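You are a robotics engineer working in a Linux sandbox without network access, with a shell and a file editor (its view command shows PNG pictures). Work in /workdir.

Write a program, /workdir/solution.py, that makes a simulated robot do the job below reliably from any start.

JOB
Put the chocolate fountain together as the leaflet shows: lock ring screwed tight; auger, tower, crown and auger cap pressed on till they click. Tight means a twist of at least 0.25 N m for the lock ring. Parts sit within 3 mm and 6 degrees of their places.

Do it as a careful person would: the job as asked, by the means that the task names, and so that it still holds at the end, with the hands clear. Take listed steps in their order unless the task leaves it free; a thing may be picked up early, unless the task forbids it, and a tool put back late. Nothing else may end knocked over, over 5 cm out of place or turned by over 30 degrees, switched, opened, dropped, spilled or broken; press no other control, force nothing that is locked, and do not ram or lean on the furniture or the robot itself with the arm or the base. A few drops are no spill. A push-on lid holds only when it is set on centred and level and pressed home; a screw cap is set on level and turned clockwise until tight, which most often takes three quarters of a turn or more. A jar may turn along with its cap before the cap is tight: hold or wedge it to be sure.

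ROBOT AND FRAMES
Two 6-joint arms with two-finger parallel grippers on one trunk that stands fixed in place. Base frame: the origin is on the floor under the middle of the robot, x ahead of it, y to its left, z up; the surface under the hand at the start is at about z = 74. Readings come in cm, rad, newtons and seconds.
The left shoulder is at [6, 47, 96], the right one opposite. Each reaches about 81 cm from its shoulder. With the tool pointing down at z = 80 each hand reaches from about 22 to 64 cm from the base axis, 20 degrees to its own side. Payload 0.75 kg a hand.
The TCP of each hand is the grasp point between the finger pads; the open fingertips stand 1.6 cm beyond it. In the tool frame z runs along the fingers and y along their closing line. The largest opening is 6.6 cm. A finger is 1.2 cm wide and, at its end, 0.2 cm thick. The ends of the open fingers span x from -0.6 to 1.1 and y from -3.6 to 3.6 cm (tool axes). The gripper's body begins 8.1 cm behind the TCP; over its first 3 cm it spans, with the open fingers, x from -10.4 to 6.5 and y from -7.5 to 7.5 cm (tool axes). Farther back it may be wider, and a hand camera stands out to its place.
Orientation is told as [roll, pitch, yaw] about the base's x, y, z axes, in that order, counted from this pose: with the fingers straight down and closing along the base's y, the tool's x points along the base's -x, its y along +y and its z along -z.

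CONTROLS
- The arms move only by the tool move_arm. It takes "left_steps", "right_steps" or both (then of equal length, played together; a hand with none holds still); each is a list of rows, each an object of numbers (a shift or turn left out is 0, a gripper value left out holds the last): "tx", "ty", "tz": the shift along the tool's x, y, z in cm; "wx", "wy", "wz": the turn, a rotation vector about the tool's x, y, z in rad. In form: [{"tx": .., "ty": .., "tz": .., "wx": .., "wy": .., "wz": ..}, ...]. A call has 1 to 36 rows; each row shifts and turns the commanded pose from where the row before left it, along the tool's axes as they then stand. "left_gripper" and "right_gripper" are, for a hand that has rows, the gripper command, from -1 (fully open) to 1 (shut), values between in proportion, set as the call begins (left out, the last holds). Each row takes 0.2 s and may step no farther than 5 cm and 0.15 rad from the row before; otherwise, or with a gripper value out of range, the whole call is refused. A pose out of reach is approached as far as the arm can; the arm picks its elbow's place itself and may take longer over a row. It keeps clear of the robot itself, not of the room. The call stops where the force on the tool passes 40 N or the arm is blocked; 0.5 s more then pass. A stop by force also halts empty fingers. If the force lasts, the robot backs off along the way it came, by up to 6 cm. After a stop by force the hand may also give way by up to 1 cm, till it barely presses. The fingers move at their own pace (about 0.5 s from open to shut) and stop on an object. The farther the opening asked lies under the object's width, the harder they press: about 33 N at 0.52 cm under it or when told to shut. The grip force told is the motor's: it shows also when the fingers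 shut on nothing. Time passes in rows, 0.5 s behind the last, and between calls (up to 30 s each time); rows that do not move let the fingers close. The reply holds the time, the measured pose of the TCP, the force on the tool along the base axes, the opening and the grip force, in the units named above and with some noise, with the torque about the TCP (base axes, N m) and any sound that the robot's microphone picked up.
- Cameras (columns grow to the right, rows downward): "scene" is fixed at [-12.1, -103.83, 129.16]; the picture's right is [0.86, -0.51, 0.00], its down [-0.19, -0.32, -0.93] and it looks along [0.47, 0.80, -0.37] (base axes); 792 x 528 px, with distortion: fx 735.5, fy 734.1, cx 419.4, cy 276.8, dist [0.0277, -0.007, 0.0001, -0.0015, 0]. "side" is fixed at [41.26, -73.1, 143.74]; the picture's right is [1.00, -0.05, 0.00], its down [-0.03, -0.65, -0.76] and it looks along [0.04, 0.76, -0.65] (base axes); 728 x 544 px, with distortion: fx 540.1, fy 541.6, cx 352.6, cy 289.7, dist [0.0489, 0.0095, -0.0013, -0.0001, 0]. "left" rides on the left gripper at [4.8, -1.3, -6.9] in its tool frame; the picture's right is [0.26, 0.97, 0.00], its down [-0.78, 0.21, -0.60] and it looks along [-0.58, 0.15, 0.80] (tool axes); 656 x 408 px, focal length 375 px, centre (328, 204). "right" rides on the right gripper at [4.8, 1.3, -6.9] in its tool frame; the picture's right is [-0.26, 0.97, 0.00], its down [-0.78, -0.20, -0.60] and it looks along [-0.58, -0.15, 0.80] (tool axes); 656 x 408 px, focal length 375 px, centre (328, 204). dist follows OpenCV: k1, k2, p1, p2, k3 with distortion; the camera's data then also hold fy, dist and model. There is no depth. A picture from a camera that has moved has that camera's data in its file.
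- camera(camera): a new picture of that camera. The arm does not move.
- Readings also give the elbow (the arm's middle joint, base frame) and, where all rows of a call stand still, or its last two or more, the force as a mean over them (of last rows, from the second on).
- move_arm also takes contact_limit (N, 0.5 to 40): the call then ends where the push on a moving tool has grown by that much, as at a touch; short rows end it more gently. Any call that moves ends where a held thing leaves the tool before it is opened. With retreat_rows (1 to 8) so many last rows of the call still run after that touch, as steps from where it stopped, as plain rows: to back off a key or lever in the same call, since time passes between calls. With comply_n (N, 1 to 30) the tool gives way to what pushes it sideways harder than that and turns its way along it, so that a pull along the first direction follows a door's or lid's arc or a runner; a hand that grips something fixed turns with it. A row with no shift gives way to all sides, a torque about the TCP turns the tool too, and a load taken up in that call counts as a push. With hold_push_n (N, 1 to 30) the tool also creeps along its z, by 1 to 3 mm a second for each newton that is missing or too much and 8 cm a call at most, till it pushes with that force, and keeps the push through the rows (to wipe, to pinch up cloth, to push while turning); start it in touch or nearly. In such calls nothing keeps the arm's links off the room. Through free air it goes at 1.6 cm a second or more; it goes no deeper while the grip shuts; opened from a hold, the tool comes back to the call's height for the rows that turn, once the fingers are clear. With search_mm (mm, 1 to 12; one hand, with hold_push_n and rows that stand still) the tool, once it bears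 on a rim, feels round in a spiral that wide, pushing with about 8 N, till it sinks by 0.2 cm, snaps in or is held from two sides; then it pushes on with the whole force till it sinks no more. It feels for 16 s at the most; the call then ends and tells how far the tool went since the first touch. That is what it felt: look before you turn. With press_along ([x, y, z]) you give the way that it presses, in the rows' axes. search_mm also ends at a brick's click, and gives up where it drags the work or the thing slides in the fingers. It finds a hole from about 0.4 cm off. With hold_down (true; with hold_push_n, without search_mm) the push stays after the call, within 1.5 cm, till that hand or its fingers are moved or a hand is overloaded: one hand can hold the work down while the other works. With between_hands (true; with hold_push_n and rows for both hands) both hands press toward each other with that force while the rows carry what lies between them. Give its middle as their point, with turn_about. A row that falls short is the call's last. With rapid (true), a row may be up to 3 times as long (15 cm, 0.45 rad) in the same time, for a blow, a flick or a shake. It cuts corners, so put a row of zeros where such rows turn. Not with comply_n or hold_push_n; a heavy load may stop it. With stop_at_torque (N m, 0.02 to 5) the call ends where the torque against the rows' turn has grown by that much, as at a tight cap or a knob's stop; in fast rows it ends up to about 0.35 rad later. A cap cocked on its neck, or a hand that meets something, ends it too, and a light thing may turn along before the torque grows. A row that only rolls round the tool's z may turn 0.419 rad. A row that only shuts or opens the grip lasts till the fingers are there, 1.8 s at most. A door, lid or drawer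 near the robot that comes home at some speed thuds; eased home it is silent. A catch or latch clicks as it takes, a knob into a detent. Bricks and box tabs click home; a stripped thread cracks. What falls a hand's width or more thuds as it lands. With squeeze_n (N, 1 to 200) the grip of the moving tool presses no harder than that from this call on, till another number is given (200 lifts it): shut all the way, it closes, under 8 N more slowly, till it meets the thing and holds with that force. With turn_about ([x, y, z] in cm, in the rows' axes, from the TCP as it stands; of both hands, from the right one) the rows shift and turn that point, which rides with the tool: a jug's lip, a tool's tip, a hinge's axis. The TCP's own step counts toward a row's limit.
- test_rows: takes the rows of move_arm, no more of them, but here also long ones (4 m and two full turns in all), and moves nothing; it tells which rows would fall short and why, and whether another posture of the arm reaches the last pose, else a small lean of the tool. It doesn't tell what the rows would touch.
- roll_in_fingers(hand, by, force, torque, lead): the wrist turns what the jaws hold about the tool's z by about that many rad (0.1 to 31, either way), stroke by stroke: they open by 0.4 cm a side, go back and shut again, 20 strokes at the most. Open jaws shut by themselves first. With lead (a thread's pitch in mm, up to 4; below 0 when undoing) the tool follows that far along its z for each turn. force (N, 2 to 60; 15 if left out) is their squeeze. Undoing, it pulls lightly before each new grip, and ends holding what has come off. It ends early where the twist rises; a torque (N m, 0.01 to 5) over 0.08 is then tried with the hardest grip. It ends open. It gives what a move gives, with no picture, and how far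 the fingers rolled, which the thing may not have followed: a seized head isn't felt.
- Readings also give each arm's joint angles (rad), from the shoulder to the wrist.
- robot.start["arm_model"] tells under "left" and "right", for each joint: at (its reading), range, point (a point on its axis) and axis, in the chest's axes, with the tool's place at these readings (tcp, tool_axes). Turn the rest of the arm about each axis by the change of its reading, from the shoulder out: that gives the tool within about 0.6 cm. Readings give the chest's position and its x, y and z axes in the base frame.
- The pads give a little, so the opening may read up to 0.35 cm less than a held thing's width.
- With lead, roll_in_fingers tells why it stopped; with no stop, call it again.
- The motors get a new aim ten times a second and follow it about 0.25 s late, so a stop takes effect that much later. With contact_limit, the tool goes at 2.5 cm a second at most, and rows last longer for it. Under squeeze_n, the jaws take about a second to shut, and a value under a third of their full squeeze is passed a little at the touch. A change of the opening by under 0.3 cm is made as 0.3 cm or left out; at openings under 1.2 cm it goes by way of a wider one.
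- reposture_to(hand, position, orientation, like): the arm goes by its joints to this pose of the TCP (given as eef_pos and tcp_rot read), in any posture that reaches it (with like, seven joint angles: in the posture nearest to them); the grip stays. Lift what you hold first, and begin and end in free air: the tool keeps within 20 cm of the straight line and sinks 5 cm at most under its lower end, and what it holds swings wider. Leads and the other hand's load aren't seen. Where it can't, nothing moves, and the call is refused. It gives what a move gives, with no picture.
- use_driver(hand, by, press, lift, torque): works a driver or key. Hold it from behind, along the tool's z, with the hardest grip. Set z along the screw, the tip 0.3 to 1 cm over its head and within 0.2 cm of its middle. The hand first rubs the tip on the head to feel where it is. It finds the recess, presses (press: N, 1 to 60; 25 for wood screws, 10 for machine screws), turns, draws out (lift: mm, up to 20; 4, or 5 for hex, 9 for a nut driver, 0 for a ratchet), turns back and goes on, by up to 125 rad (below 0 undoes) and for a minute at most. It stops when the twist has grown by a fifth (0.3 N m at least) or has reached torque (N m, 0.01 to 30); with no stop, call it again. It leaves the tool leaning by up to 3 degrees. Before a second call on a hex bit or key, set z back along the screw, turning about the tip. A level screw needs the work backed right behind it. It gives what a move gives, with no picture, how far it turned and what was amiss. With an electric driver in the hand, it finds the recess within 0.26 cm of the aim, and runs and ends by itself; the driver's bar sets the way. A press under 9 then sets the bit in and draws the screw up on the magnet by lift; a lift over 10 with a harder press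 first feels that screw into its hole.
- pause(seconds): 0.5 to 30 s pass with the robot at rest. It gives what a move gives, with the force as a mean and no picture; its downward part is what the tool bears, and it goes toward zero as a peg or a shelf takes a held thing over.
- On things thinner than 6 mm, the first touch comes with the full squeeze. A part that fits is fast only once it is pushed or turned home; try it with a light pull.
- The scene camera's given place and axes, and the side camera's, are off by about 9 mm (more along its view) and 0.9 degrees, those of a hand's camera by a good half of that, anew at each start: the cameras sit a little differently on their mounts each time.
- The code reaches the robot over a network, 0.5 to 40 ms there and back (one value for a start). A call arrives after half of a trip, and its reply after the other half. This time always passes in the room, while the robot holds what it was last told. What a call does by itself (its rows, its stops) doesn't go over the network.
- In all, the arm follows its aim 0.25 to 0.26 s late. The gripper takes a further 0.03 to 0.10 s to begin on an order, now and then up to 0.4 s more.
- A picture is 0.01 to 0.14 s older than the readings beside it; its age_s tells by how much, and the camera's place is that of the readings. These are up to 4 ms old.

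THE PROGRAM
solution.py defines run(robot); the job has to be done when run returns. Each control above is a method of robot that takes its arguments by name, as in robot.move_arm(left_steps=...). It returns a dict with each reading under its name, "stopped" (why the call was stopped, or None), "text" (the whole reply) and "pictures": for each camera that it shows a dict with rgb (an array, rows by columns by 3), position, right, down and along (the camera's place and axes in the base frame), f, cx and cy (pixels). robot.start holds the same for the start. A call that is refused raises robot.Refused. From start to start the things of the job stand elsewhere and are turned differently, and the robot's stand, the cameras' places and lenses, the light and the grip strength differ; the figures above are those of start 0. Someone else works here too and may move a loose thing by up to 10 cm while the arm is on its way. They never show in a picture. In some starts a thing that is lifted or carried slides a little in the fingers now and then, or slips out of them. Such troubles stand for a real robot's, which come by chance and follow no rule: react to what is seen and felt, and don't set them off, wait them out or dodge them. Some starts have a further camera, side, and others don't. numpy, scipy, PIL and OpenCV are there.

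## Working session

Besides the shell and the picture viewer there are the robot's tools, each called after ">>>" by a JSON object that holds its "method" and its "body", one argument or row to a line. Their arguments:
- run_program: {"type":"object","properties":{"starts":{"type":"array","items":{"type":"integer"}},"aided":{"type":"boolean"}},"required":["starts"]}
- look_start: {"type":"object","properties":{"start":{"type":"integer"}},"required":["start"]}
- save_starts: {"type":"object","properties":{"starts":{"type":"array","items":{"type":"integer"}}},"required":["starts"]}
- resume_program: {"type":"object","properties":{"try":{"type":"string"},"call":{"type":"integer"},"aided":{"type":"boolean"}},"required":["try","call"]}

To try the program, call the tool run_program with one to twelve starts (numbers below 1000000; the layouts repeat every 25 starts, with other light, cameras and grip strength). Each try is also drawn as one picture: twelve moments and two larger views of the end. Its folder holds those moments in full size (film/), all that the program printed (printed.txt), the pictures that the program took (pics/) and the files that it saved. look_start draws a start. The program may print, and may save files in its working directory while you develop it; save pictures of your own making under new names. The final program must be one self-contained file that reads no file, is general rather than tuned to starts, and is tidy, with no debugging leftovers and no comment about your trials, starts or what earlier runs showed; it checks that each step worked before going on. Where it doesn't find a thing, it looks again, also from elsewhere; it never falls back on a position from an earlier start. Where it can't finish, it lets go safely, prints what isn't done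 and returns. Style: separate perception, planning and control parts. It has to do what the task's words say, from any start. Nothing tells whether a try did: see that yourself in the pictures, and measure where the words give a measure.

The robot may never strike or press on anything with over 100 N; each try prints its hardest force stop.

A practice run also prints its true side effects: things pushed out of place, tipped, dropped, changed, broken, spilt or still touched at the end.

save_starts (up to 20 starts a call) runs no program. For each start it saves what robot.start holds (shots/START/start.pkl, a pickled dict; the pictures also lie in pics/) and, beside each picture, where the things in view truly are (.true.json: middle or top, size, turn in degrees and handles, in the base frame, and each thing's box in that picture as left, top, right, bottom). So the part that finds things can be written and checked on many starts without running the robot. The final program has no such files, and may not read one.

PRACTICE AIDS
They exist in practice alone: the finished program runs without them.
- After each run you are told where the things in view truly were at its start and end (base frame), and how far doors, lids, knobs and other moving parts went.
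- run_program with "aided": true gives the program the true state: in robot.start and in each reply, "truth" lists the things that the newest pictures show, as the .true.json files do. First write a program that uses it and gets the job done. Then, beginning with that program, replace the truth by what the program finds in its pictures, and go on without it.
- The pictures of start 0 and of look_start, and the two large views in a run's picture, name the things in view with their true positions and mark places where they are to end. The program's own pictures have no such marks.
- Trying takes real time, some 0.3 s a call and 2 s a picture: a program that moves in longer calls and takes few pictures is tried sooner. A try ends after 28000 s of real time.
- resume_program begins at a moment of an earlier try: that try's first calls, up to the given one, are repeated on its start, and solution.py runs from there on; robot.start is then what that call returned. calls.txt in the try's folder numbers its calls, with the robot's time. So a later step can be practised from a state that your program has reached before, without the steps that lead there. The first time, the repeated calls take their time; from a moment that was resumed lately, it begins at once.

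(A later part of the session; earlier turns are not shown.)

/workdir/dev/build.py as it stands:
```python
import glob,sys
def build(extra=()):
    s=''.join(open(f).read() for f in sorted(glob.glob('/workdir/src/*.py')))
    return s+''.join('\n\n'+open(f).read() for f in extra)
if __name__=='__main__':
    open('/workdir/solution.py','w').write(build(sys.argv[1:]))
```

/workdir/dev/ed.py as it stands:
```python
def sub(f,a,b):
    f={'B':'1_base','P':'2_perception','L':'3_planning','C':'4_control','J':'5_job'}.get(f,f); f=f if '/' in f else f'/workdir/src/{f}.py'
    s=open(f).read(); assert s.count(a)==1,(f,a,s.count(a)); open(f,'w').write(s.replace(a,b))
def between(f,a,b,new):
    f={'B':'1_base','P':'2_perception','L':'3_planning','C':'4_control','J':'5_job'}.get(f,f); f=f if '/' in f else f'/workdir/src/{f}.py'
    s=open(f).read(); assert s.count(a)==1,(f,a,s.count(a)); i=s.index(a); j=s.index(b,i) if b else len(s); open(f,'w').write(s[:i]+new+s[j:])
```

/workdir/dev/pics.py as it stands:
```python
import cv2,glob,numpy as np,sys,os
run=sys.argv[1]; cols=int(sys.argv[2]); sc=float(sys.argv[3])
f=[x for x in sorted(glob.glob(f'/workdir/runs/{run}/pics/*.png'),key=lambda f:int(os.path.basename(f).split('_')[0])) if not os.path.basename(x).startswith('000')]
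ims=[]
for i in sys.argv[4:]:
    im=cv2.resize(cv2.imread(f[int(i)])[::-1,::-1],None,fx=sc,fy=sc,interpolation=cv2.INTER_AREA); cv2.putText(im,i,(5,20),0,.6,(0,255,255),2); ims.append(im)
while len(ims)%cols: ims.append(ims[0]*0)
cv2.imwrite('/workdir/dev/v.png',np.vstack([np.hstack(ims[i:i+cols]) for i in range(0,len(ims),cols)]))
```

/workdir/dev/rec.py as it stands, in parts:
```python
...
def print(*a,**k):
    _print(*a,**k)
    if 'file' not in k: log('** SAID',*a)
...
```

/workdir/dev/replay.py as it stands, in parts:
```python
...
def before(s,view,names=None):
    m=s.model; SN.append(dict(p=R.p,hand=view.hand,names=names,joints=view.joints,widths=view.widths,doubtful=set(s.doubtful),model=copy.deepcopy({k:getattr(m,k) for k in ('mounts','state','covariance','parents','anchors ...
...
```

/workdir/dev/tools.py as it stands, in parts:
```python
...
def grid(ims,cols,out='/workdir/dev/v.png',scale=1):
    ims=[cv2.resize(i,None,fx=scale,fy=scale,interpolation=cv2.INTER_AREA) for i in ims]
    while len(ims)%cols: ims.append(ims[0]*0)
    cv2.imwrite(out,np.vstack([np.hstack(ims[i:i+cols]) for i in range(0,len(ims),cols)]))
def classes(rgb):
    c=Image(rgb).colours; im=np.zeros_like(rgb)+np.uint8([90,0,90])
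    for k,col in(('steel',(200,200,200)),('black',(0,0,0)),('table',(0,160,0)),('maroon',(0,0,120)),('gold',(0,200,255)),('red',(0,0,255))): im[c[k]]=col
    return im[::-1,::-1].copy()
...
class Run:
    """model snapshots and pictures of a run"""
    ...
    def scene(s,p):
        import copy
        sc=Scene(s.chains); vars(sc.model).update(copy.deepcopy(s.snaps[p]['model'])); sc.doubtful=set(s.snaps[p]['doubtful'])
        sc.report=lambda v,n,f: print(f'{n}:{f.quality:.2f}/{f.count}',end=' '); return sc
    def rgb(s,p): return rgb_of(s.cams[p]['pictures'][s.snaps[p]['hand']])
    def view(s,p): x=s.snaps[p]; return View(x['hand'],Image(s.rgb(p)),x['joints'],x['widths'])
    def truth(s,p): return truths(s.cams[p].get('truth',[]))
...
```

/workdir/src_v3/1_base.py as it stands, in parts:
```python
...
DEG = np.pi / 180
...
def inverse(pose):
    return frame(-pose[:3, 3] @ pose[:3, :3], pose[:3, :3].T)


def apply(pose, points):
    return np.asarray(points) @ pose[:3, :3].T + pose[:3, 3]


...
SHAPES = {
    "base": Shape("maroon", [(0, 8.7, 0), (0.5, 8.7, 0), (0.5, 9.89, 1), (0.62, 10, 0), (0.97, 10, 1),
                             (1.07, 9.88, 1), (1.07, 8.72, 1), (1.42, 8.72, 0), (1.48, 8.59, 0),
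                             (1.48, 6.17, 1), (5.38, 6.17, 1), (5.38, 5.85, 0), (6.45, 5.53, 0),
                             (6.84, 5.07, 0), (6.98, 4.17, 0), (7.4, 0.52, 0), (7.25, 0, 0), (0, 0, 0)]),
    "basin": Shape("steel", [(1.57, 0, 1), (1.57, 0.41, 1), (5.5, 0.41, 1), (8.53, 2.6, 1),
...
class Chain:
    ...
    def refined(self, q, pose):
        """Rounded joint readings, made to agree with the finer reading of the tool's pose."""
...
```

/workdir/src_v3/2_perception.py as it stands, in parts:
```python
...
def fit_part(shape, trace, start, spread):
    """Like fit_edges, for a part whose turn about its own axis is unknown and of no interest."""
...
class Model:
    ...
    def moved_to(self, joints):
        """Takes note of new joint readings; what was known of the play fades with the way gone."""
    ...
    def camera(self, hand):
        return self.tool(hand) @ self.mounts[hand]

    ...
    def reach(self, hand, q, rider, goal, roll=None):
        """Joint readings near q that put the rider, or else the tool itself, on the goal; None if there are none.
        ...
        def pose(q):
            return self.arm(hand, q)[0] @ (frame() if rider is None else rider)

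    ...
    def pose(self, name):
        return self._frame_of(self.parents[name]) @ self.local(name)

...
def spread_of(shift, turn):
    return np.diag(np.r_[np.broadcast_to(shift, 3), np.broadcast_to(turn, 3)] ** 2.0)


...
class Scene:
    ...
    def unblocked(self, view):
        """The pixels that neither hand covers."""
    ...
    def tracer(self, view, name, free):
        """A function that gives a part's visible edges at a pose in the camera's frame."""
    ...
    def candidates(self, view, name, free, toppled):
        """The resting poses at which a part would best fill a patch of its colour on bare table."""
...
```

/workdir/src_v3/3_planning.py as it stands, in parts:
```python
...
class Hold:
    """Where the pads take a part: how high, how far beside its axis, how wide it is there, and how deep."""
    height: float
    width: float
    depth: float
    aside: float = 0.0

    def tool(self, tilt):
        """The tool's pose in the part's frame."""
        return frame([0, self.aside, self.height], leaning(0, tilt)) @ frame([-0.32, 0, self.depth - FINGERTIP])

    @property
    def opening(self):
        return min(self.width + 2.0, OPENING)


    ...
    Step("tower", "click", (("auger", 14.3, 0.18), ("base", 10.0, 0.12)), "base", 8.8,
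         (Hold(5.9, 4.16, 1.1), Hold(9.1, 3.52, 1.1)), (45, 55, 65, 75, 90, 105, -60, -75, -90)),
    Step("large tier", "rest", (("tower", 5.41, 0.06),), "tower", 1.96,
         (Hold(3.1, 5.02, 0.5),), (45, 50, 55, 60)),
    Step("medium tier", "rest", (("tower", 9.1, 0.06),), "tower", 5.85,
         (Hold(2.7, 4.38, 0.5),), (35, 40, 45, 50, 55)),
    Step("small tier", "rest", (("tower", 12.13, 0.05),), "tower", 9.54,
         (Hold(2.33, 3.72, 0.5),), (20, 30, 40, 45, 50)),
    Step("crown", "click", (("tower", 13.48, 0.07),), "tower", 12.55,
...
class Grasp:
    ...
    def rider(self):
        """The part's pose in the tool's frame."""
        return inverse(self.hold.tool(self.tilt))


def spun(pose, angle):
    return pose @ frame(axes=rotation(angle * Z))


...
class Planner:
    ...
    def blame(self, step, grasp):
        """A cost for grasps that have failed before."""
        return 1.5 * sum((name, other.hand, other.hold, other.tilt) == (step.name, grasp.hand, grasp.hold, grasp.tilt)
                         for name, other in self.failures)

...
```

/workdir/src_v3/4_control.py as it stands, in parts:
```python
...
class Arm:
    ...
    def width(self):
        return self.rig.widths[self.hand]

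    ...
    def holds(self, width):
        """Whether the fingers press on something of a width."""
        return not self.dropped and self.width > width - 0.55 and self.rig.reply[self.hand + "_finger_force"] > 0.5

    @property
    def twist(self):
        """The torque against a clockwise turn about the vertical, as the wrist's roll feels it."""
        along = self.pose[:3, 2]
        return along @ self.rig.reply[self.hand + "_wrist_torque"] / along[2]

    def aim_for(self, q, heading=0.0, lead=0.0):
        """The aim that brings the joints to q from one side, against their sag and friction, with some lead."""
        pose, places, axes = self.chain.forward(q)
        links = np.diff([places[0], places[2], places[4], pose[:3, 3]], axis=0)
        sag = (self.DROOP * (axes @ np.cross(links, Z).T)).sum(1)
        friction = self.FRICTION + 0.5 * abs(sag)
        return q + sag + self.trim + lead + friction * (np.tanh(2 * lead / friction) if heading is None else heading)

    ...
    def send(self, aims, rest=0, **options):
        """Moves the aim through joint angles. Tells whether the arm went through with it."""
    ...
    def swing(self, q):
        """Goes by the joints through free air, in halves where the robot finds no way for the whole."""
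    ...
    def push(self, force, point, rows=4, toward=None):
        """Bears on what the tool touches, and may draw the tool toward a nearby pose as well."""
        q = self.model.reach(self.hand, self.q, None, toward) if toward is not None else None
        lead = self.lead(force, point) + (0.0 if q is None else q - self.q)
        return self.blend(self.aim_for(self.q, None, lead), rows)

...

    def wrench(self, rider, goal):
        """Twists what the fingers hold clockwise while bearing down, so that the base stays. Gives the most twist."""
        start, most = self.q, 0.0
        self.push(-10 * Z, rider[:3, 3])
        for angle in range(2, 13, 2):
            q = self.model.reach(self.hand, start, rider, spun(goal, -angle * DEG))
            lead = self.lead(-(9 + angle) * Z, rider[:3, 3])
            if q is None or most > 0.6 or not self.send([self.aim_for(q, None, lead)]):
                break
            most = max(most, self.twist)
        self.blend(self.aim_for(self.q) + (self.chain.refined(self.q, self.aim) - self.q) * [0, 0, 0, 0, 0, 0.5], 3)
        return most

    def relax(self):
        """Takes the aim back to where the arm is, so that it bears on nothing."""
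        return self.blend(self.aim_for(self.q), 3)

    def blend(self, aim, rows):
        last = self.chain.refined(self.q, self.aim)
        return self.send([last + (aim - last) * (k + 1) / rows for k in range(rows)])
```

```bash
cd /workdir/dev; python - <<'E'
from ed import *
sub('L','''    """Where the pads take a part: how high, how far beside its axis, how wide it is there, and how deep."""
    height: float
    width: float
    depth: float
    aside: float = 0.0
''','''    """Where the pads take a part: how high, how wide it is there, how deep, and how far beside its axis.

    risk is a cost for holds so far from the part's weight that it may swing.
    """
    height: float
    width: float
    depth: float
    aside: float = 0.0
    risk: float = 0.0
''')
sub('L','''         (Hold(5.9, 4.16, 1.1), Hold(9.1, 3.52, 1.1)), (45, 55, 65, 75, 90, 105, -60, -75, -90)),''',
'''         (Hold(5.7, 4.16, 1.2), Hold(6.6, 4.16, 1.2, risk=0.5), Hold(8.5, 3.52, 1.2, risk=4)),
         (45, 55, 65, 75, 90, 105, -60, -75, -90)),''')
sub('L','Hold(3.1, 5.02, 0.5)','Hold(3.5, 5.02, 1.0)')
sub('L','Hold(2.7, 4.38, 0.5)','Hold(3.1, 4.38, 1.0)')
sub('L','Hold(2.33, 3.72, 0.5)','Hold(2.7, 3.72, 1.0)')
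sub('L','''        """A cost for grasps that have failed before."""
        return 1.5 * sum((name, other.hand, other.hold, other.tilt) == (step.name, grasp.hand, grasp.hold, grasp.tilt)
                         for name, other in self.failures)''','''        """A cost for grasps that are risky, or like those that have failed before."""
        return grasp.hold.risk + sum(1 + 1.5 * ((other.hand, other.tilt) == (grasp.hand, grasp.tilt))
                                     for name, other in self.failures if (name, other.hold) == (step.name, grasp.hold))''')
E
sed -n '/== mount sealing/,/== bring sealing/p' ../runs/025_start10/log.txt | cut -c1-170 | head -60; for r in 025_start8 025_start11 025_start10; do echo; grep -B12 -A3 WRENCH ../runs/$r/log.txt | cut -c1-170; done
```

```text
== mount sealing ring
== take sealing ring
  #73 t=82.2 repo r0 (28.20 -39.77 105.63) F(5 2 2) T-0.09 w 6.59 0.1
  #74 t=83.1 move l1 (40.69 14.50 90.28) F(0 -1 -3) T-0.03 w 6.4 0.2
  #75 t=84.3 repo l0 (47.25 24.67 84.82) F(-6 3 0) T-0.01 w 6.4 0.0
  #76 t=86.0 repo l0 (51.67 15.83 81.50) F(-9 6 1) T0.08 w 6.4 0.1
  #77 P35 l basin:0.83/41 large tier:0.83/65 medium tier:0.90/110 small tier:0.83/70 crown:0.79/58 lock ring:0.90/144 sealing ring:0.73/220 auger cap:0.98/60 
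  #78 t=87.5 move l4 (51.53 14.84 78.38) F(-4 3 2) T0.02 w 6.4 0.1
  #79 P36 l large tier:0.82/84 medium tier:0.81/115 lock ring:0.94/157 sealing ring:0.70/279 auger cap:1.00/52 
  #80 t=88.8 move l3 (51.30 14.24 75.71) F(-8 4 3) T-0.04 w 6.4 0.0
  #81 P37 l large tier:0.97/30 medium tier:1.00/38 lock ring:0.98/163 sealing ring:0.82/349 
  #82 t=89.7 move l1 (51.22 14.26 75.71) F(3 -1 -1) T0.04 w 6.4 0.0
  #83 t=90.4 move l1 (51.21 14.27 75.71) F(2 -1 -1) T0.09 w 6.4 0.0
  #84 t=91.2 move l1 (51.12 14.42 75.68) F(-2 1 -1) T-0.02 w 6.4 0.1
  #85 t=91.9 move l1 (51.17 14.29 75.77) F(-5 3 1) T0.05 w 6.4 0.1
    settled False (0.18 -0.07 -0.11) (0.1 -0.6) q (31 53 65 16 58 -79)
    took left tilt 16 cost 0.1
  #86 t=93.5 move l1 (51.28 14.26 75.79) F(1 0 -0) T0.08 w 3.81 0.1
** SAID sealing ring: the fingers have missed the sealing ring
== recover sealing ring
  #87 t=94.5 move l1 (51.17 14.25 75.76) F(-5 3 -1) T0.05 w 6.43 0.0
  #88 t=96.0 move l5 (51.54 15.68 81.53) F(0 -1 -3) T0.00 w 6.43 0.1
== mount sealing ring
== find sealing ring
  #89 t=96.8 move l1 (51.58 15.66 81.59) F(-0 -1 -4) T-0.01 w 6.43 0.0
  #90 t=98.6 repo l0 (41.44 21.25 99.15) F(7 -3 2) T-0.07 w 6.43 0.1
  #91 P38 l base:0.60/70 basin:0.95/63 lock ring:0.90/69 auger cap:1.00/26 auger:0.87/60 
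sealing ring spotted 0.71:0.71/91   #92 t=99.7 move l1 (41.38 21.29 99.16) F(6 -5 1) T-0.07 w 6.43 0.0
  #93 t=100.8 repo l0 (44.05 19.22 91.83) F(-1 0 2) T0.06 w 6.43 0.0
  #94 P39 l basin:0.98/46 lock ring:0.90/67 sealing ring:0.69/118 auger cap:1.00/32 
== take sealing ring
  #95 t=103.7 repo l0 (51.67 13.85 81.72) F(-10 8 1) T-0.11 w 6.43 0.0
  #96 P40 l lock ring:0.88/60 sealing ring:0.71/221 auger cap:0.98/56 
  #97 t=105.0 move l3 (51.57 14.07 78.22) F(0 -0 2) T-0.02 w 6.43 0.0
  #98 P41 l lock ring:0.93/29 sealing ring:0.82/283 auger cap:1.00/51 
  #99 t=106.2 move l3 (51.64 13.94 75.80) F(-9 6 2) T-0.10 w 6.43 0.1
  #100 P42 l sealing ring:0.86/349 auger cap:1.00/56 
  #101 t=107.0 move l1 (51.64 14.12 75.57) F(6 -4 1) T0.01 w 6.43 0.2
  #102 t=107.8 move l1 (51.65 14.07 75.79) F(-4 4 -0) T0.05 w 6.43 0.1
    settled True (-0.03 -0.01 -0.08) (-0.1 0.0) q (36 57 55 -1 68 55)
    took left tilt 0 cost 0.1
  #103 t=108.9 move l1 (51.71 13.93 75.97) F(1 -0 -1) T0.04 w 3.74 2.3
== bring sealing ring

  #263 t=300.9 repo l0 (52.15 5.97 83.21) F(-6 4 1) T0.07 w 6.2 0.0
  #264 t=303.7 move l11 (51.83 6.44 83.34) F(-7 8 1) T-0.07 w 6.2 0.1
    settled True (0.02 -0.01 0.09) (-0.0 -0.2) q (44 46 66 -12 46 29)
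  #265 t=305.1 move l1 (51.82 6.31 83.38) F(-3 3 2) T-0.10 w 4.88 33.0
  #266 t=306.4 move l4 (51.83 6.33 83.35) F(6 -4 16) T-0.16 w 4.88 32.7
  #267 t=307.1 move l1 (51.86 6.35 83.30) F(5 -6 15) T0.49 w 4.88 32.8
  #268 t=307.9 move l1 (51.83 6.37 83.25) F(8 -6 17) T0.43 w 4.88 33.3
  #269 t=308.6 move l1 (51.82 6.37 83.17) F(4 -4 17) T0.25 w 4.86 32.6
  #270 t=309.3 move l1 (51.80 6.41 83.10) F(6 -5 22) T0.40 w 4.84 32.5
  #271 t=310.0 move l1 (51.78 6.42 83.03) F(5 -6 23) T0.54 w 4.84 31.6
  #272 t=310.9 move l1 (51.82 6.42 82.97) F(4 -4 27) T0.43 w 4.84 31.5
  #273 t=312.0 move l3 (51.80 6.42 82.99) F(2 -2 3) T0.20 w 4.82 31.2
    WRENCH 0.4596910140415073
== let_go lock ring base
  #274 t=312.7 move l1 (51.81 6.33 83.02) F(4 -3 0) T0.09 w 6.6 0.0
  #275 t=314.2 move l5 (49.81 7.98 88.18) F(9 -6 -2) T-0.06 w 6.6 0.0

  #293 t=337.8 move l1 (52.16 1.11 83.26) F(4 -5 -1) T0.08 w 6.21 0.1
  #294 t=338.5 move l1 (52.07 1.41 83.17) F(-4 4 -1) T-0.07 w 6.21 0.0
    settled True (0.09 -0.04 -0.01) (0.0 -0.3) q (50 54 52 -21 51 44)
  #295 t=339.9 move l1 (52.00 1.25 83.19) F(1 -2 -0) T0.18 w 4.81 33.3
  #296 t=341.3 move l4 (52.04 1.26 83.11) F(7 -6 14) T-0.13 w 4.83 33.0
  #297 t=342.0 move l1 (52.05 1.27 83.10) F(5 -4 15) T0.59 w 4.83 33.2
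  #298 t=342.7 move l1 (52.09 1.29 83.06) F(7 -6 17) T0.49 w 4.85 32.9
  #299 t=343.5 move l1 (52.09 1.34 82.93) F(9 -8 18) T0.53 w 4.86 33.3
  #300 t=344.4 move l1 (52.05 1.35 82.60) F(9 -7 19) T0.27 w 4.92 33.1
  #301 t=345.1 move l1 (52.00 1.37 82.45) F(9 -9 22) T0.60 w 4.88 32.5
  #302 t=345.9 move l1 (51.94 1.42 82.42) F(4 -4 26) T0.42 w 4.9 33.5
  #303 t=347.0 move l3 (51.86 1.45 82.46) F(-6 6 1) T0.12 w 4.88 33.0
    WRENCH 0.3367168633037913
  #304 t=348.0 move l2 (51.90 1.45 82.44) F(1 -2 15) T0.26 w 4.9 33.1
  #305 t=349.0 move l11 (51.85 1.62 82.48) F(-6 7 0) T-0.35 w 4.85 33.1 stopped in row 3 (left hand): the torque grew by the amount asked; the commanded pose is now the m
  #306 t=350.1 move l3 (51.82 1.71 82.47) F(-3 4 -8) T-0.15 w 4.85 33.1
--
  #312 t=352.6 repo l0 (51.83 1.58 82.60) F(4 -4 1) T-0.01 w 6.25 0.0
  #313 t=354.2 move l5 (52.25 1.54 83.23) F(-8 11 1) T-0.06 w 6.25 0.1
    settled True (-0.01 -0.03 0.08) (0.3 0.1) q (52 60 39 -27 64 62)
  #314 t=355.6 move l1 (52.23 1.28 83.29) F(2 -2 1) T0.15 w 4.86 32.4
  #315 t=357.0 move l4 (52.24 1.25 83.14) F(8 -6 16) T0.13 w 4.88 32.8
  #316 t=357.7 move l1 (52.24 1.27 83.09) F(9 -8 16) T0.63 w 4.9 32.9
  #317 t=358.4 move l1 (52.21 1.31 82.97) F(8 -7 19) T0.48 w 4.92 33.6
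  #318 t=359.1 move l1 (52.12 1.31 82.53) F(10 -8 18) T0.28 w 4.9 33.1
  #319 t=359.9 move l1 (52.02 1.33 82.45) F(11 -9 20) T0.13 w 4.9 32.5
  #320 t=360.6 move l1 (51.99 1.35 82.44) F(10 -8 23) T0.19 w 4.88 32.6
  #321 t=361.3 move l1 (51.94 1.38 82.44) F(9 -8 26) T0.19 w 4.86 32.8
  #322 t=362.6 move l3 (51.89 1.37 82.47) F(-7 8 0) T-0.05 w 4.85 32.4
    WRENCH 0.38082081672640955
== let_go lock ring base
  #323 t=364.4 move l1 (51.80 1.21 82.57) F(2 -3 0) T0.04 w 6.54 0.0
  #324 t=365.9 move l5 (49.14 1.81 87.73) F(9 -10 -1) T-0.08 w 6.55 0.1

  #239 t=302.4 move l3 (34.91 7.92 83.33) F(-2 2 -5) T-0.21 w 4.8 26.7
  #240 P93 l base:0.79/112 basin:0.87/168 lock ring:0.94/234 
  #241 P94 r base:0.64/42 basin:0.69/189 lock ring:0.92/38 
    > lock ring mid(0.00 -0.00 7.38) foot(0.01 -0.00) lean(-0.3 -0.2) TRUE(0.0 0.0 7.4) tilt 0 yaw -118.0 baseyaw 139.0
  #242 t=303.6 move l1 (35.03 7.74 83.56) F(1 -1 -4) T-0.06 w 6.21 0.0
  #243 t=304.3 repo l0 (35.00 7.79 83.39) F(2 -5 1) T0.08 w 6.21 0.1
  #244 t=308.1 move l16 (35.32 7.86 83.24) F(5 -7 -3) T-0.11 w 6.21 0.0
    settled True (0.02 0.08 0.05) (-0.0 -0.1) q (54 35 82 -2 63 40)
  #245 t=309.6 move l1 (35.34 7.96 83.23) F(3 -7 -1) T-0.04 w 4.83 27.0
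  #246 t=310.9 move l4 (35.35 7.96 83.22) F(-1 2 15) T0.03 w 4.83 27.3
  #247 t=311.6 move l1 (35.35 7.96 83.22) F(-2 0 15) T0.76 w 4.83 27.0
  #248 t=312.7 move l3 (35.34 7.95 83.22) F(-3 2 -0) T0.42 w 4.83 26.8
    WRENCH 0.7599045003678223
== let_go lock ring base
  #249 t=313.6 move l1 (35.37 7.95 83.26) F(-4 4 -1) T0.12 w 6.59 0.1
  #250 t=315.2 move l5 (35.51 7.79 89.18) F(0 0 -4) T0.03 w 6.59 0.1
```

```bash
cd /workdir/runs; for r in 025_start11 025_start8 025_start10 025_start6; do echo $r; sed -n '/== screw/,/FIXED lock/p' $r/log.txt | grep -E "TRUE|WRENCH|stopped" | sed 's/.*TRUE/TRUE/; s/.* \(T-\?0\.[0-9]*\) .*stopped/\1 stopped/' | cut -c1-80; done; cat 025_start11/printed.txt | head -20
```

```text
025_start11
TRUE(0.0 0.0 8.0) tilt 0 yaw -100.0 baseyaw 2.0
TRUE(0.0 0.0 8.0) tilt 0 yaw -143.0 baseyaw 2.0
TRUE(0.0 0.0 7.9) tilt 0 yaw 133.0 baseyaw 2.0
TRUE(0.0 0.0 7.9) tilt 0 yaw 40.0 baseyaw 1.0
TRUE(0.0 0.0 7.8) tilt 0 yaw -52.0 baseyaw 1.0
TRUE(0.0 0.0 7.8) tilt 0 yaw -143.0 baseyaw 1.0
TRUE(0.0 0.0 7.7) tilt 0 yaw 132.0 baseyaw 2.0
TRUE(0.0 0.0 7.7) tilt 0 yaw 40.0 baseyaw 1.0
TRUE(0.0 0.0 7.6) tilt 0 yaw -53.0 baseyaw 1.0
TRUE(0.0 0.0 7.6) tilt 0 yaw -144.0 baseyaw 1.0
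TRUE(0.0 0.0 7.5) tilt 0 yaw 126.0 baseyaw 1.0
TRUE(0.0 0.0 7.5) tilt 0 yaw 34.0 baseyaw 1.0
TRUE(0.0 0.0 7.4) tilt 0 yaw -57.0 baseyaw 1.0
T-0.62 stopped in row 10 (left hand): the torque grew by the amount asked; the c
TRUE(0.0 0.0 7.4) tilt 0 yaw -114.0 baseyaw -2.0
    WRENCH 0.3367168633037913
T-0.35 stopped in row 3 (left hand): the torque grew by the amount asked; the co
TRUE(0.0 0.0 7.4) tilt 0 yaw -114.0 baseyaw 0.0
    WRENCH 0.38082081672640955
TRUE(0.0 0.0 7.4) tilt 0 yaw -114.0 baseyaw 0.0
TRUE(0.0 0.0 7.4) tilt 0 yaw -114.0 baseyaw 0.0 t 365.9
025_start8
TRUE(0.0 0.0 8.0) tilt 0 yaw 32.0 baseyaw 165.0
TRUE(0.0 0.0 8.0) tilt 0 yaw -31.0 baseyaw 165.0
TRUE(-0.1 0.0 7.9) tilt 0 yaw -157.0 baseyaw 165.0
TRUE(0.0 0.0 7.8) tilt 0 yaw 70.0 baseyaw 165.0
TRUE(0.0 0.0 7.7) tilt 0 yaw -63.0 baseyaw 165.0
TRUE(0.0 0.0 7.7) tilt 0 yaw 165.0 baseyaw 165.0
TRUE(0.0 0.0 7.6) tilt 0 yaw 32.0 baseyaw 164.0
TRUE(0.0 0.0 7.5) tilt 0 yaw -94.0 baseyaw 164.0
TRUE(0.0 0.0 7.5) tilt 0 yaw 140.0 baseyaw 162.0
T-0.49 stopped in row 19 (left hand): the torque grew by the amount asked; the c
TRUE(0.0 0.0 7.4) tilt 0 yaw 25.0 baseyaw 162.0
    WRENCH 0.4596910140415073
TRUE(0.0 0.0 7.4) tilt 0 yaw 24.0 baseyaw 162.0
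TRUE(0.0 0.0 7.4) tilt 0 yaw 24.0 baseyaw 162.0 t 314.2
025_start10
TRUE(0.0 0.0 8.0) tilt 0 yaw -113.0 baseyaw 136.0
TRUE(0.0 0.0 7.9) tilt 0 yaw 74.0 baseyaw 136.0
TRUE(0.0 0.0 7.8) tilt 0 yaw -122.0 baseyaw 134.0
TRUE(0.0 0.0 7.7) tilt 0 yaw 35.0 baseyaw 137.0
TRUE(0.0 0.0 7.6) tilt 0 yaw -168.0 baseyaw 137.0
TRUE(0.0 0.0 7.5) tilt 0 yaw -11.0 baseyaw 137.0
T-0.61 stopped in row 17 (left hand): the torque grew by the amount asked; the c
TRUE(0.0 0.0 7.4) tilt 0 yaw -118.0 baseyaw 139.0
    WRENCH 0.7599045003678223
TRUE(0.0 0.0 7.4) tilt 0 yaw -118.0 baseyaw 139.0
TRUE(0.0 0.0 7.4) tilt 0 yaw -118.0 baseyaw 139.0 t 315.2
025_start6
TRUE(0.0 0.0 8.0) tilt 0 yaw -147.0 baseyaw -137.0
TRUE(0.0 0.0 7.9) tilt 0 yaw 94.0 baseyaw -137.0
TRUE(0.0 0.0 7.8) tilt 0 yaw -109.0 baseyaw -137.0
TRUE(0.0 0.0 7.7) tilt 0 yaw 48.0 baseyaw -137.0
TRUE(0.0 0.0 7.6) tilt 0 yaw -154.0 baseyaw -137.0
TRUE(0.0 0.0 7.5) tilt 0 yaw 5.0 baseyaw -137.0
T-0.56 stopped in row 24 (left hand): the torque grew by the amount asked; the c
TRUE(0.0 0.0 7.4) tilt 0 yaw -151.0 baseyaw -137.0
    WRENCH 0.6697145705750042
TRUE(0.0 0.0 7.4) tilt 0 yaw -153.0 baseyaw -137.0
TRUE(0.0 0.0 7.4) tilt 0 yaw -153.0 baseyaw -137.0 t 335.3
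tower: the tower is not seen between the fingers
The fountain is put together.
```

```bash
cd /workdir/dev; python - <<'E'
from ed import *
sub('C','''        """Whether the fingers press on something of a width."""
        return not self.dropped and self.width > width - 0.55 and self.rig.reply[self.hand + "_finger_force"] > 0.5
''','''        """Whether the fingers still have something of a width between them."""
        return not self.dropped and self.width > width - 0.55
''')
between('C','''    def wrench(self''','''    def relax''','''    def wrench(self, rider, goal):
        """Twists what the fingers hold clockwise while bearing down, so that the base stays. Gives the most twist."""
        self.push(-10 * Z, rider[:3, 3])
        start, height, most = self.q, self.pose[2, 3], 0.0
        for angle in range(2, 13, 2):
            q = self.model.reach(self.hand, start, rider, spun(goal, -angle * DEG))
            lead = self.lead(-(9 + angle) * Z, rider[:3, 3])
            if q is None or not self.send([self.aim_for(q, None, lead)]):
                break
            most = max(most, (self.twist + self.rig.reply[self.hand + "_wrist_torque"][2]) / 2)
            if most > 0.55 or self.pose[2, 3] < height - 0.25:
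                break
        self.blend(self.aim_for(self.q) + (self.chain.refined(self.q, self.aim) - self.q) * [0, 0, 0, 0, 0, 0.5], 3)
        return most

''')
E
sed -n '1,/== mount basin/p' ../runs/025_start10/log.txt | grep -v " t=" | cut -c1-250 | head -60;  sed -n '/== mount tower/,/FIXED tower/p' ../runs/025_start10/log.txt | grep -v "^  #[0-9]* t=" | cut -c1-200 | head -64
```

```text
== survey
  #34 P15 r base spotted 0.76:0.78/185 



base:0.95/64 
base:0.79/187 
base:0.91/74 





base:0.89/61 
base:0.73/181 


basin spotted 0.85:0.92/282 basin:0.88/234 



basin:0.93/126 
basin:0.81/263 
basin:0.90/279 
basin:0.82/258 





basin:0.77/97 


large tier spotted 0.65:0.91/125 




large tier:0.87/97 


large tier:0.98/49 



large tier:0.90/125 
large tier:0.79/126 
large tier:0.96/56 

medium tier spotted 0.72:0.95/113 



medium tier:0.93/54 






== mount tower
== find tower
  #300 P116 l 
  #302 P117 l 
  #304 P118 l 
  #306 P119 l 
  #308 P120 l basin:0.90/93 medium tier:0.91/58 auger cap:1.00/26 
  #310 P121 l base:0.84/79 basin:0.81/216 (disturbed) large tier:0.83/83 lock ring:0.71/62 auger cap:1.00/24 auger:0.82/82 
  #312 P122 l base:0.63/30 basin:0.88/65 (disturbed) lock ring:0.75/36 
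  #314 P123 l auger cap:1.00/24 
  #316 P124 r large tier:0.96/48 small tier:0.66/101 
  #318 P125 r crown:0.61/36 
tower spotted 0.53:0.76/119   #319 t=391.4 repo r0 (33.96 -48.32 93.78) F(5 0 1) T0.09 w 6.59 0.1
  #320 P126 r small tier:0.98/56 tower:0.33/275 NOT ['tower']
  #322 P127 r tower:0.26/209 NOT ['tower']
  #324 P128 r small tier:0.67/85 crown:0.70/128 
tower spotted 0.46:0.74/153   #325 t=397.9 repo r0 (46.50 -36.33 93.52) F(8 2 -0) T-0.10 w 6.59 0.1
  #326 P129 r tower:0.89/205 crown:0.55/150 
== take tower
  #329 P130 r tower:0.76/224 
  #331 P131 r tower:0.90/229 
  #333 P132 r tower:0.85/293 
    settled True (-0.06 -0.01 -0.02) (0.1 0.3) q (24 56 59 -17 76 -48)
    took right tilt 75 cost 0.0
== bring tower
  #336 P133 r tower:0.24/241 NOT ['tower']
  #337 P134 r tower:0.36/270 NOT ['tower']
  #338 P135 r tower:0.36/272 NOT ['tower']
== let_go tower
** SAID tower: the tower is not seen between the fingers
== recover tower
== mount tower
== find tower
  #345 P136 r 
  #347 P137 r medium tier:0.70/87 small tier:0.92/103 crown:0.61/122 auger cap:0.62/24 
  #349 P138 r 
  #351 P139 r crown:0.53/74 NOT ['crown']
  #354 P140 l 
  #356 P141 l 
  #358 P142 l 
  #360 P143 l 
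  #362 P144 l basin:0.88/93 medium tier:0.91/58 auger cap:1.00/26 
  #364 P145 l base:0.48/89 basin:0.81/216 large tier:0.89/83 lock ring:0.79/63 auger cap:1.00/24 auger:0.83/83 NOT ['base']
  #366 P146 l base:0.96/27 basin:0.91/66 (disturbed) lock ring:0.69/36 
  #368 P147 l auger cap:1.00/24 
  #370 P148 r large tier:0.96/49 small tier:0.64/101 
  #372 P149 r crown:0.62/47 
  #374 P150 r small tier:0.64/88 crown:0.70/128 
  #376 P151 r medium tier:0.95/115 crown:0.56/130 auger cap:0.96/24 
  #378 P152 r basin:0.72/114 large tier:0.88/125 medium tier:0.94/103 small tier:0.95/99 auger cap:0.96/24 
  #380 P153 r base:0.68/78 basin:0.75/217 large tier:0.82/127 crown:0.67/27 lock ring:0.79/62 auger cap:0.96/24 auger:0.73/83 
  #382 P154 r large tier:0.97/59 medium tier:0.92/106 small tier:0.86/105 crown:0.55/86 NOT ['crown']
  #384 P155 r medium tier:0.87/86 small tier:0.82/109 crown:0.59/76 
** SAID tower: the tower is nowhere to be seen
== recover tower
== mount tower
== find tower
  #386 P156 r crown:0.58/24 
  #388 P157 r medium tier:0.74/87 small tier:0.80/103 crown:0.62/122 auger cap:0.58/24 
  #390 P158 r 
tower spotted 0.33:0.76/139   #391 t=477.5 repo r0 (46.80 -36.15 93.56) F(-7 -2 -2) T-0.06 w 6.59 0.0
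  #392 P159 r tower:0.91/204 crown:0.56/151 
== take tower
  #395 P160 r tower:0.72/222 
```

```bash
cd /workdir/dev; python pics.py 025_start10 3 0.8 125 128 129 136 137 139 149 150 158; cat tools.py; cat replay.py
```

```text
import sys; sys.path.insert(0,'/workdir/dev')
from build import build
exec(compile(build(),'/workdir/dev/_sol.py','exec')); open('/workdir/dev/_sol.py','w').write(build())
import pickle,time
np.set_printoptions(linewidth=200,suppress=True,precision=2)
TN={'fountain base':'base','fountain basin':'basin','fountain tower':'tower','fountain crown':'crown','auger block':'block'}
def truths(truth):
    w={}
    for t in truth:
        n=TN.get(t['name'],t['name'])
        if n in SHAPES:
            y,ti=np.radians([t['yaw'],t['tilt']]); a=np.array([np.cos(y)*np.sin(ti),np.sin(y)*np.sin(ti),np.cos(ti)])
            w[n]=frame(np.array(t['centre'])-a*t['size'][2]/2,rotation_onto(Z,a))
    return w
def rpose(r,h): return frame(r[h+'_eef_pos'],Rotation.from_euler('xyz',r[h+'_tcp_rot']).as_matrix()@DOWNWARD)
def rq(chains,r): return {h:chains[h].refined(np.delete(r[h+'_joint angles'],2),rpose(r,h)) for h in HANDS}
def overlay(scene,view,rgb,scale=1):
    im=cv2.resize(np.ascontiguousarray(rgb[...,::-1]),None,fx=scale,fy=scale,interpolation=cv2.INTER_CUBIC); free=scene.unblocked(view)
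    m=cv2.resize(np.uint8(~free),None,fx=scale,fy=scale,interpolation=0)>0; im[m]=im[m]*[1,.8,.8]+[0,0,25]
    for n in scene.model.parents:
        if n=='block': continue
        pts=next(scene.tracer(view,n,free)(scene.model.sight(view.hand,n)[0]))[1]
        for u,v in pixels(pts): cv2.circle(im,(int(round((u+.5)*scale-.5)),int(round((v+.5)*scale-.5))),1 if scale>1 else 0,(255,0,255),-1)
    return im[::-1,::-1].copy()
def grid(ims,cols,out='/workdir/dev/v.png',scale=1):
    ims=[cv2.resize(i,None,fx=scale,fy=scale,interpolation=cv2.INTER_AREA) for i in ims]
    while len(ims)%cols: ims.append(ims[0]*0)
    cv2.imwrite(out,np.vstack([np.hstack(ims[i:i+cols]) for i in range(0,len(ims),cols)]))
def classes(rgb):
    c=Image(rgb).colours; im=np.zeros_like(rgb)+np.uint8([90,0,90])
    for k,col in(('steel',(200,200,200)),('black',(0,0,0)),('table',(0,160,0)),('maroon',(0,0,120)),('gold',(0,200,255)),('red',(0,0,255))): im[c[k]]=col
    return im[::-1,::-1].copy()
import glob,json,os
def load(run):
    L=pickle.load(open(f'/workdir/runs/{run}/log.pkl','rb'))
    files=sorted(glob.glob(f'/workdir/runs/{run}/pics/*.png'),key=lambda f:int(os.path.basename(f).split('_')[0]))
    first=[f for f in files if os.path.basename(f).startswith('000_')]; files=[f for f in files if f not in first]
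    files=files[len(files)-sum(n=='camera' and not isinstance(r,str) for n,k,r in L):]
    for name,kw,r in L:
        if name=='start':
            for c,p in r.get('pictures',{}).items():
                if c in HANDS: p['file']=f'/workdir/runs/{run}/pics/000_{c}.png'
        if name=='camera' and not isinstance(r,str) and files: r['pictures'][kw['camera']]['file']=files.pop(0)
    return L
def rgb_of(p): return cv2.imread(p['file'])[...,::-1].copy()
class Replay:
    """serves the recorded replies in order"""
    class Refused(Exception): pass
    class End(BaseException): pass
    def __init__(s,run,until=10**9):
        s.L=load(run); s.i=0; s.p=-1; s.until=until; s.start=s.fill(s.L[0][2])
    def fill(s,r):
        r=dict(r); r['pictures']={c:dict(p,rgb=rgb_of(p)) if 'file' in p else p for c,p in r.get('pictures',{}).items()}; return r
    def __getattr__(s,name):
        def g(**kw):
            s.i+=1
            if s.i>=len(s.L) or s.i>s.until: raise s.End()
            n,k,r=s.L[s.i]
            if n!=name: print('replay differs at',s.i,n,name); raise s.End()
            if isinstance(r,str): raise s.Refused(r)
            s.p+=name=='camera'
            return s.fill(r)
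        return g
def true_start(run):
    k=int(run.split('start')[1])%25; t=[]
    for f in glob.glob(f'/workdir/shots/{k}/**/*.true.json',recursive=True):
        j=json.load(open(f)); t+=j if isinstance(j,list) else j['things']
    return truths(t)

class Run:
    """model snapshots and pictures of a run"""
    def __init__(s,run):
        s.L=load(run); s.cams=[r for n,k,r in s.L if n=='camera']; s.snaps={x['p']:x for x in pickle.load(open(f'/workdir/runs/{run}/models.pkl','rb'))}
        s.chains={h:Chain(h,s.L[0][2]) for h in HANDS}
    def scene(s,p):
        import copy
        sc=Scene(s.chains); vars(sc.model).update(copy.deepcopy(s.snaps[p]['model'])); sc.doubtful=set(s.snaps[p]['doubtful'])
        sc.report=lambda v,n,f: print(f'{n}:{f.quality:.2f}/{f.count}',end=' '); return sc
    def rgb(s,p): return rgb_of(s.cams[p]['pictures'][s.snaps[p]['hand']])
    def view(s,p): x=s.snaps[p]; return View(x['hand'],Image(s.rgb(p)),x['joints'],x['widths'])
    def truth(s,p): return truths(s.cams[p].get('truth',[]))
def crop(sc,view,rgb,point,half,scale):
    u,v=pixels(apply(inverse(sc.model.camera(view.hand)),point)); u,v=int(655-u),int(407-v); im=np.pad(overlay(sc,view,rgb,scale),((600,600),(600,600),(0,0)))
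    raw=np.pad(cv2.resize(np.ascontiguousarray(rgb[::-1,::-1,::-1]),None,fx=scale,fy=scale,interpolation=cv2.INTER_CUBIC),((600,600),(600,600),(0,0)))
    f=lambda a: a[600+(v-half[1])*scale:600+(v+half[1])*scale,600+(u-half[0])*scale:600+(u+half[0])*scale]
    return f(raw),f(im)
def scatter(x,y,c,title,size=250):
    im=np.full((size,size,3),255,np.uint8); lx,hx,ly,hy=min(x.min(),0),max(x.max(),0),min(y.min(),0),max(y.max(),0)
    f=lambda a,b:(int(10+(a-lx)/(hx-lx+1e-9)*(size-20)),int(size-10-(b-ly)/(hy-ly+1e-9)*(size-40)))
    cv2.line(im,f(lx,0),f(hx,0),(200,200,200)); cv2.line(im,f(0,ly),f(0,hy),(200,200,200))
    for a,b,k in zip(x,y,c): cv2.circle(im,f(a,b),2,(0,0,255) if k>.1 else (255,0,0) if k<-.1 else (120,120,120),-1)
    cv2.putText(im,f'{title} x{lx:.1f}..{hx:.1f} y{ly:.2f}..{hy:.2f}',(2,14),0,.42,(0,0,0)); return im
"""replay.py RUN: replays a run's own program offline and stores the model before each study"""
import sys,pickle,copy,io,glob,os,cv2,numpy as np
run=sys.argv[1]; src=open(f'/workdir/runs/{run}/solution.py').read()
G={'OFFLINE':1,'sys':type('S',(),{'stdout':io.StringIO()}),'__name__':'sol'}
import types; mod=types.ModuleType('sol'); mod.__dict__.update(G); sys.modules['sol']=mod; G=mod.__dict__
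exec(compile(src,'sol','exec'),G)
import tools
SN=[]
def before(s,view,names=None):
    m=s.model; SN.append(dict(p=R.p,hand=view.hand,names=names,joints=view.joints,widths=view.widths,doubtful=set(s.doubtful),model=copy.deepcopy({k:getattr(m,k) for k in ('mounts','state','covariance','parents','anchors','joints')})))
G['wrap'](G['Scene'],'study',before=before)
R=tools.Replay(run)
try: G['run'](R)
except R.End: pass
pickle.dump(SN,open(f'/workdir/runs/{run}/models.pkl','wb')); print(len(SN),'studies, last P',R.p, G['sys'].stdout.getvalue()[-200:])
```

View /workdir/dev/v.png

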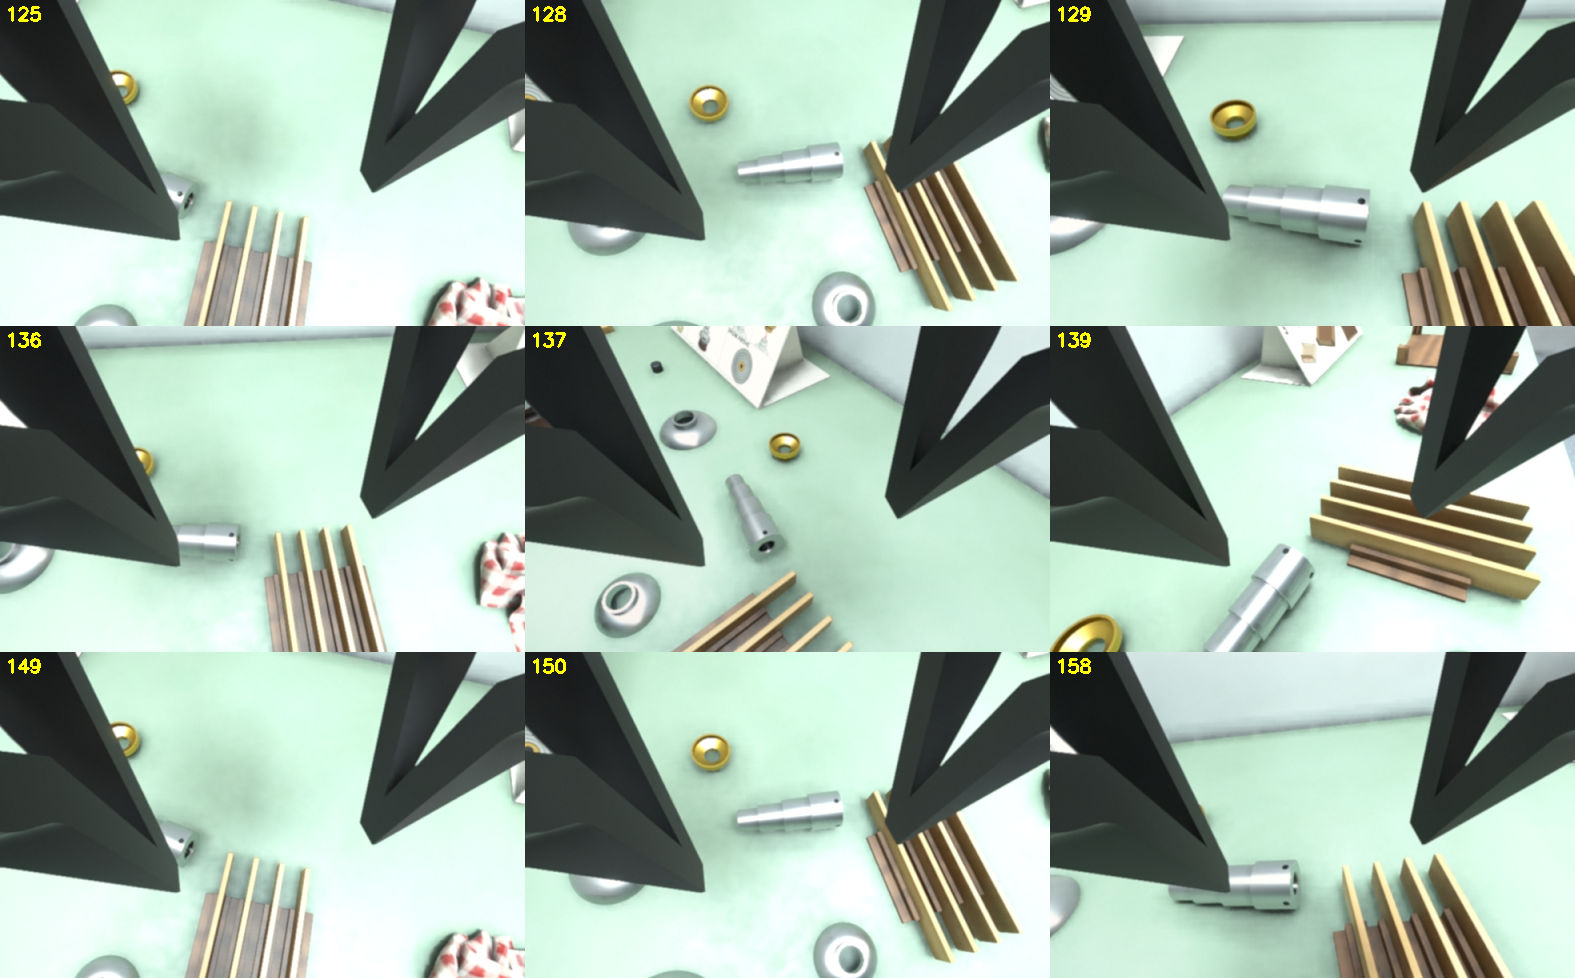

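```bash
cd /workdir/dev; time python replay.py 025_start10; cat > g2.py <<'E'
from tools import *
R=Run('025_start10'); ims=[]
for p in (128,136,137,139,150,151,154,155):
    sc=R.scene(p); v=R.view(p); sc.model.moved_to(v.joints); free=sc.unblocked(v); sc.doubtful.add('tower')
    T=R.truth(p).get('tower'); cam=sc.model.camera(v.hand); turn=np.kron(np.eye(2),cam[:3,:3].T)
    print(p,'true',None if T is None else (apply(T,SHAPES['tower'].middle),T[:3,2]))
    for score,pose in sc.candidates(v,'tower',free,False):
        fit=fit_part(SHAPES['tower'],sc.tracer(v,'tower',free),inverse(cam)@pose,turn@spread_of(0.6,(0.03,0.03,0.1))@turn.T)
        print('    %.2f'%score,apply(pose,SHAPES['tower'].middle),pose[:3,2],fit and '%.2f/%d'%(fit.quality,fit.count))
    ims.append(classes(R.rgb(p)))
grid(ims,3,scale=.7)
E
python g2.py
```

```text
sealing ring: the fingers have missed the sealing ring
replay differs at 161 camera reposture_to
227 studies, last P 66 ock ring base 8.72 0.1
== watch right -0.7577300706337886
  #159 t=160.6 repo r0 (36.45 -9.71 91.71) F(7 5 -2) T-0.08 w 6.59 0.0
  #160 t=164.1 repo r0 (25.83 -1.43 87.97) F(2 7 -2) T-0.04 w 6.59 0.0

real	0m39.991s
user	0m57.833s
sys	0m0.363s
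Traceback (most recent call last):
  File "/workdir/dev/g2.py", line 4, in <module>
    sc=R.scene(p); v=R.view(p); sc.model.moved_to(v.joints); free=sc.unblocked(v); sc.doubtful.add('tower')
  File "/workdir/dev/tools.py", line 77, in scene
    sc=Scene(s.chains); vars(sc.model).update(copy.deepcopy(s.snaps[p]['model'])); sc.doubtful=set(s.snaps[p]['doubtful'])
                                                            ~~~~~~~^^^
KeyError: 128
```

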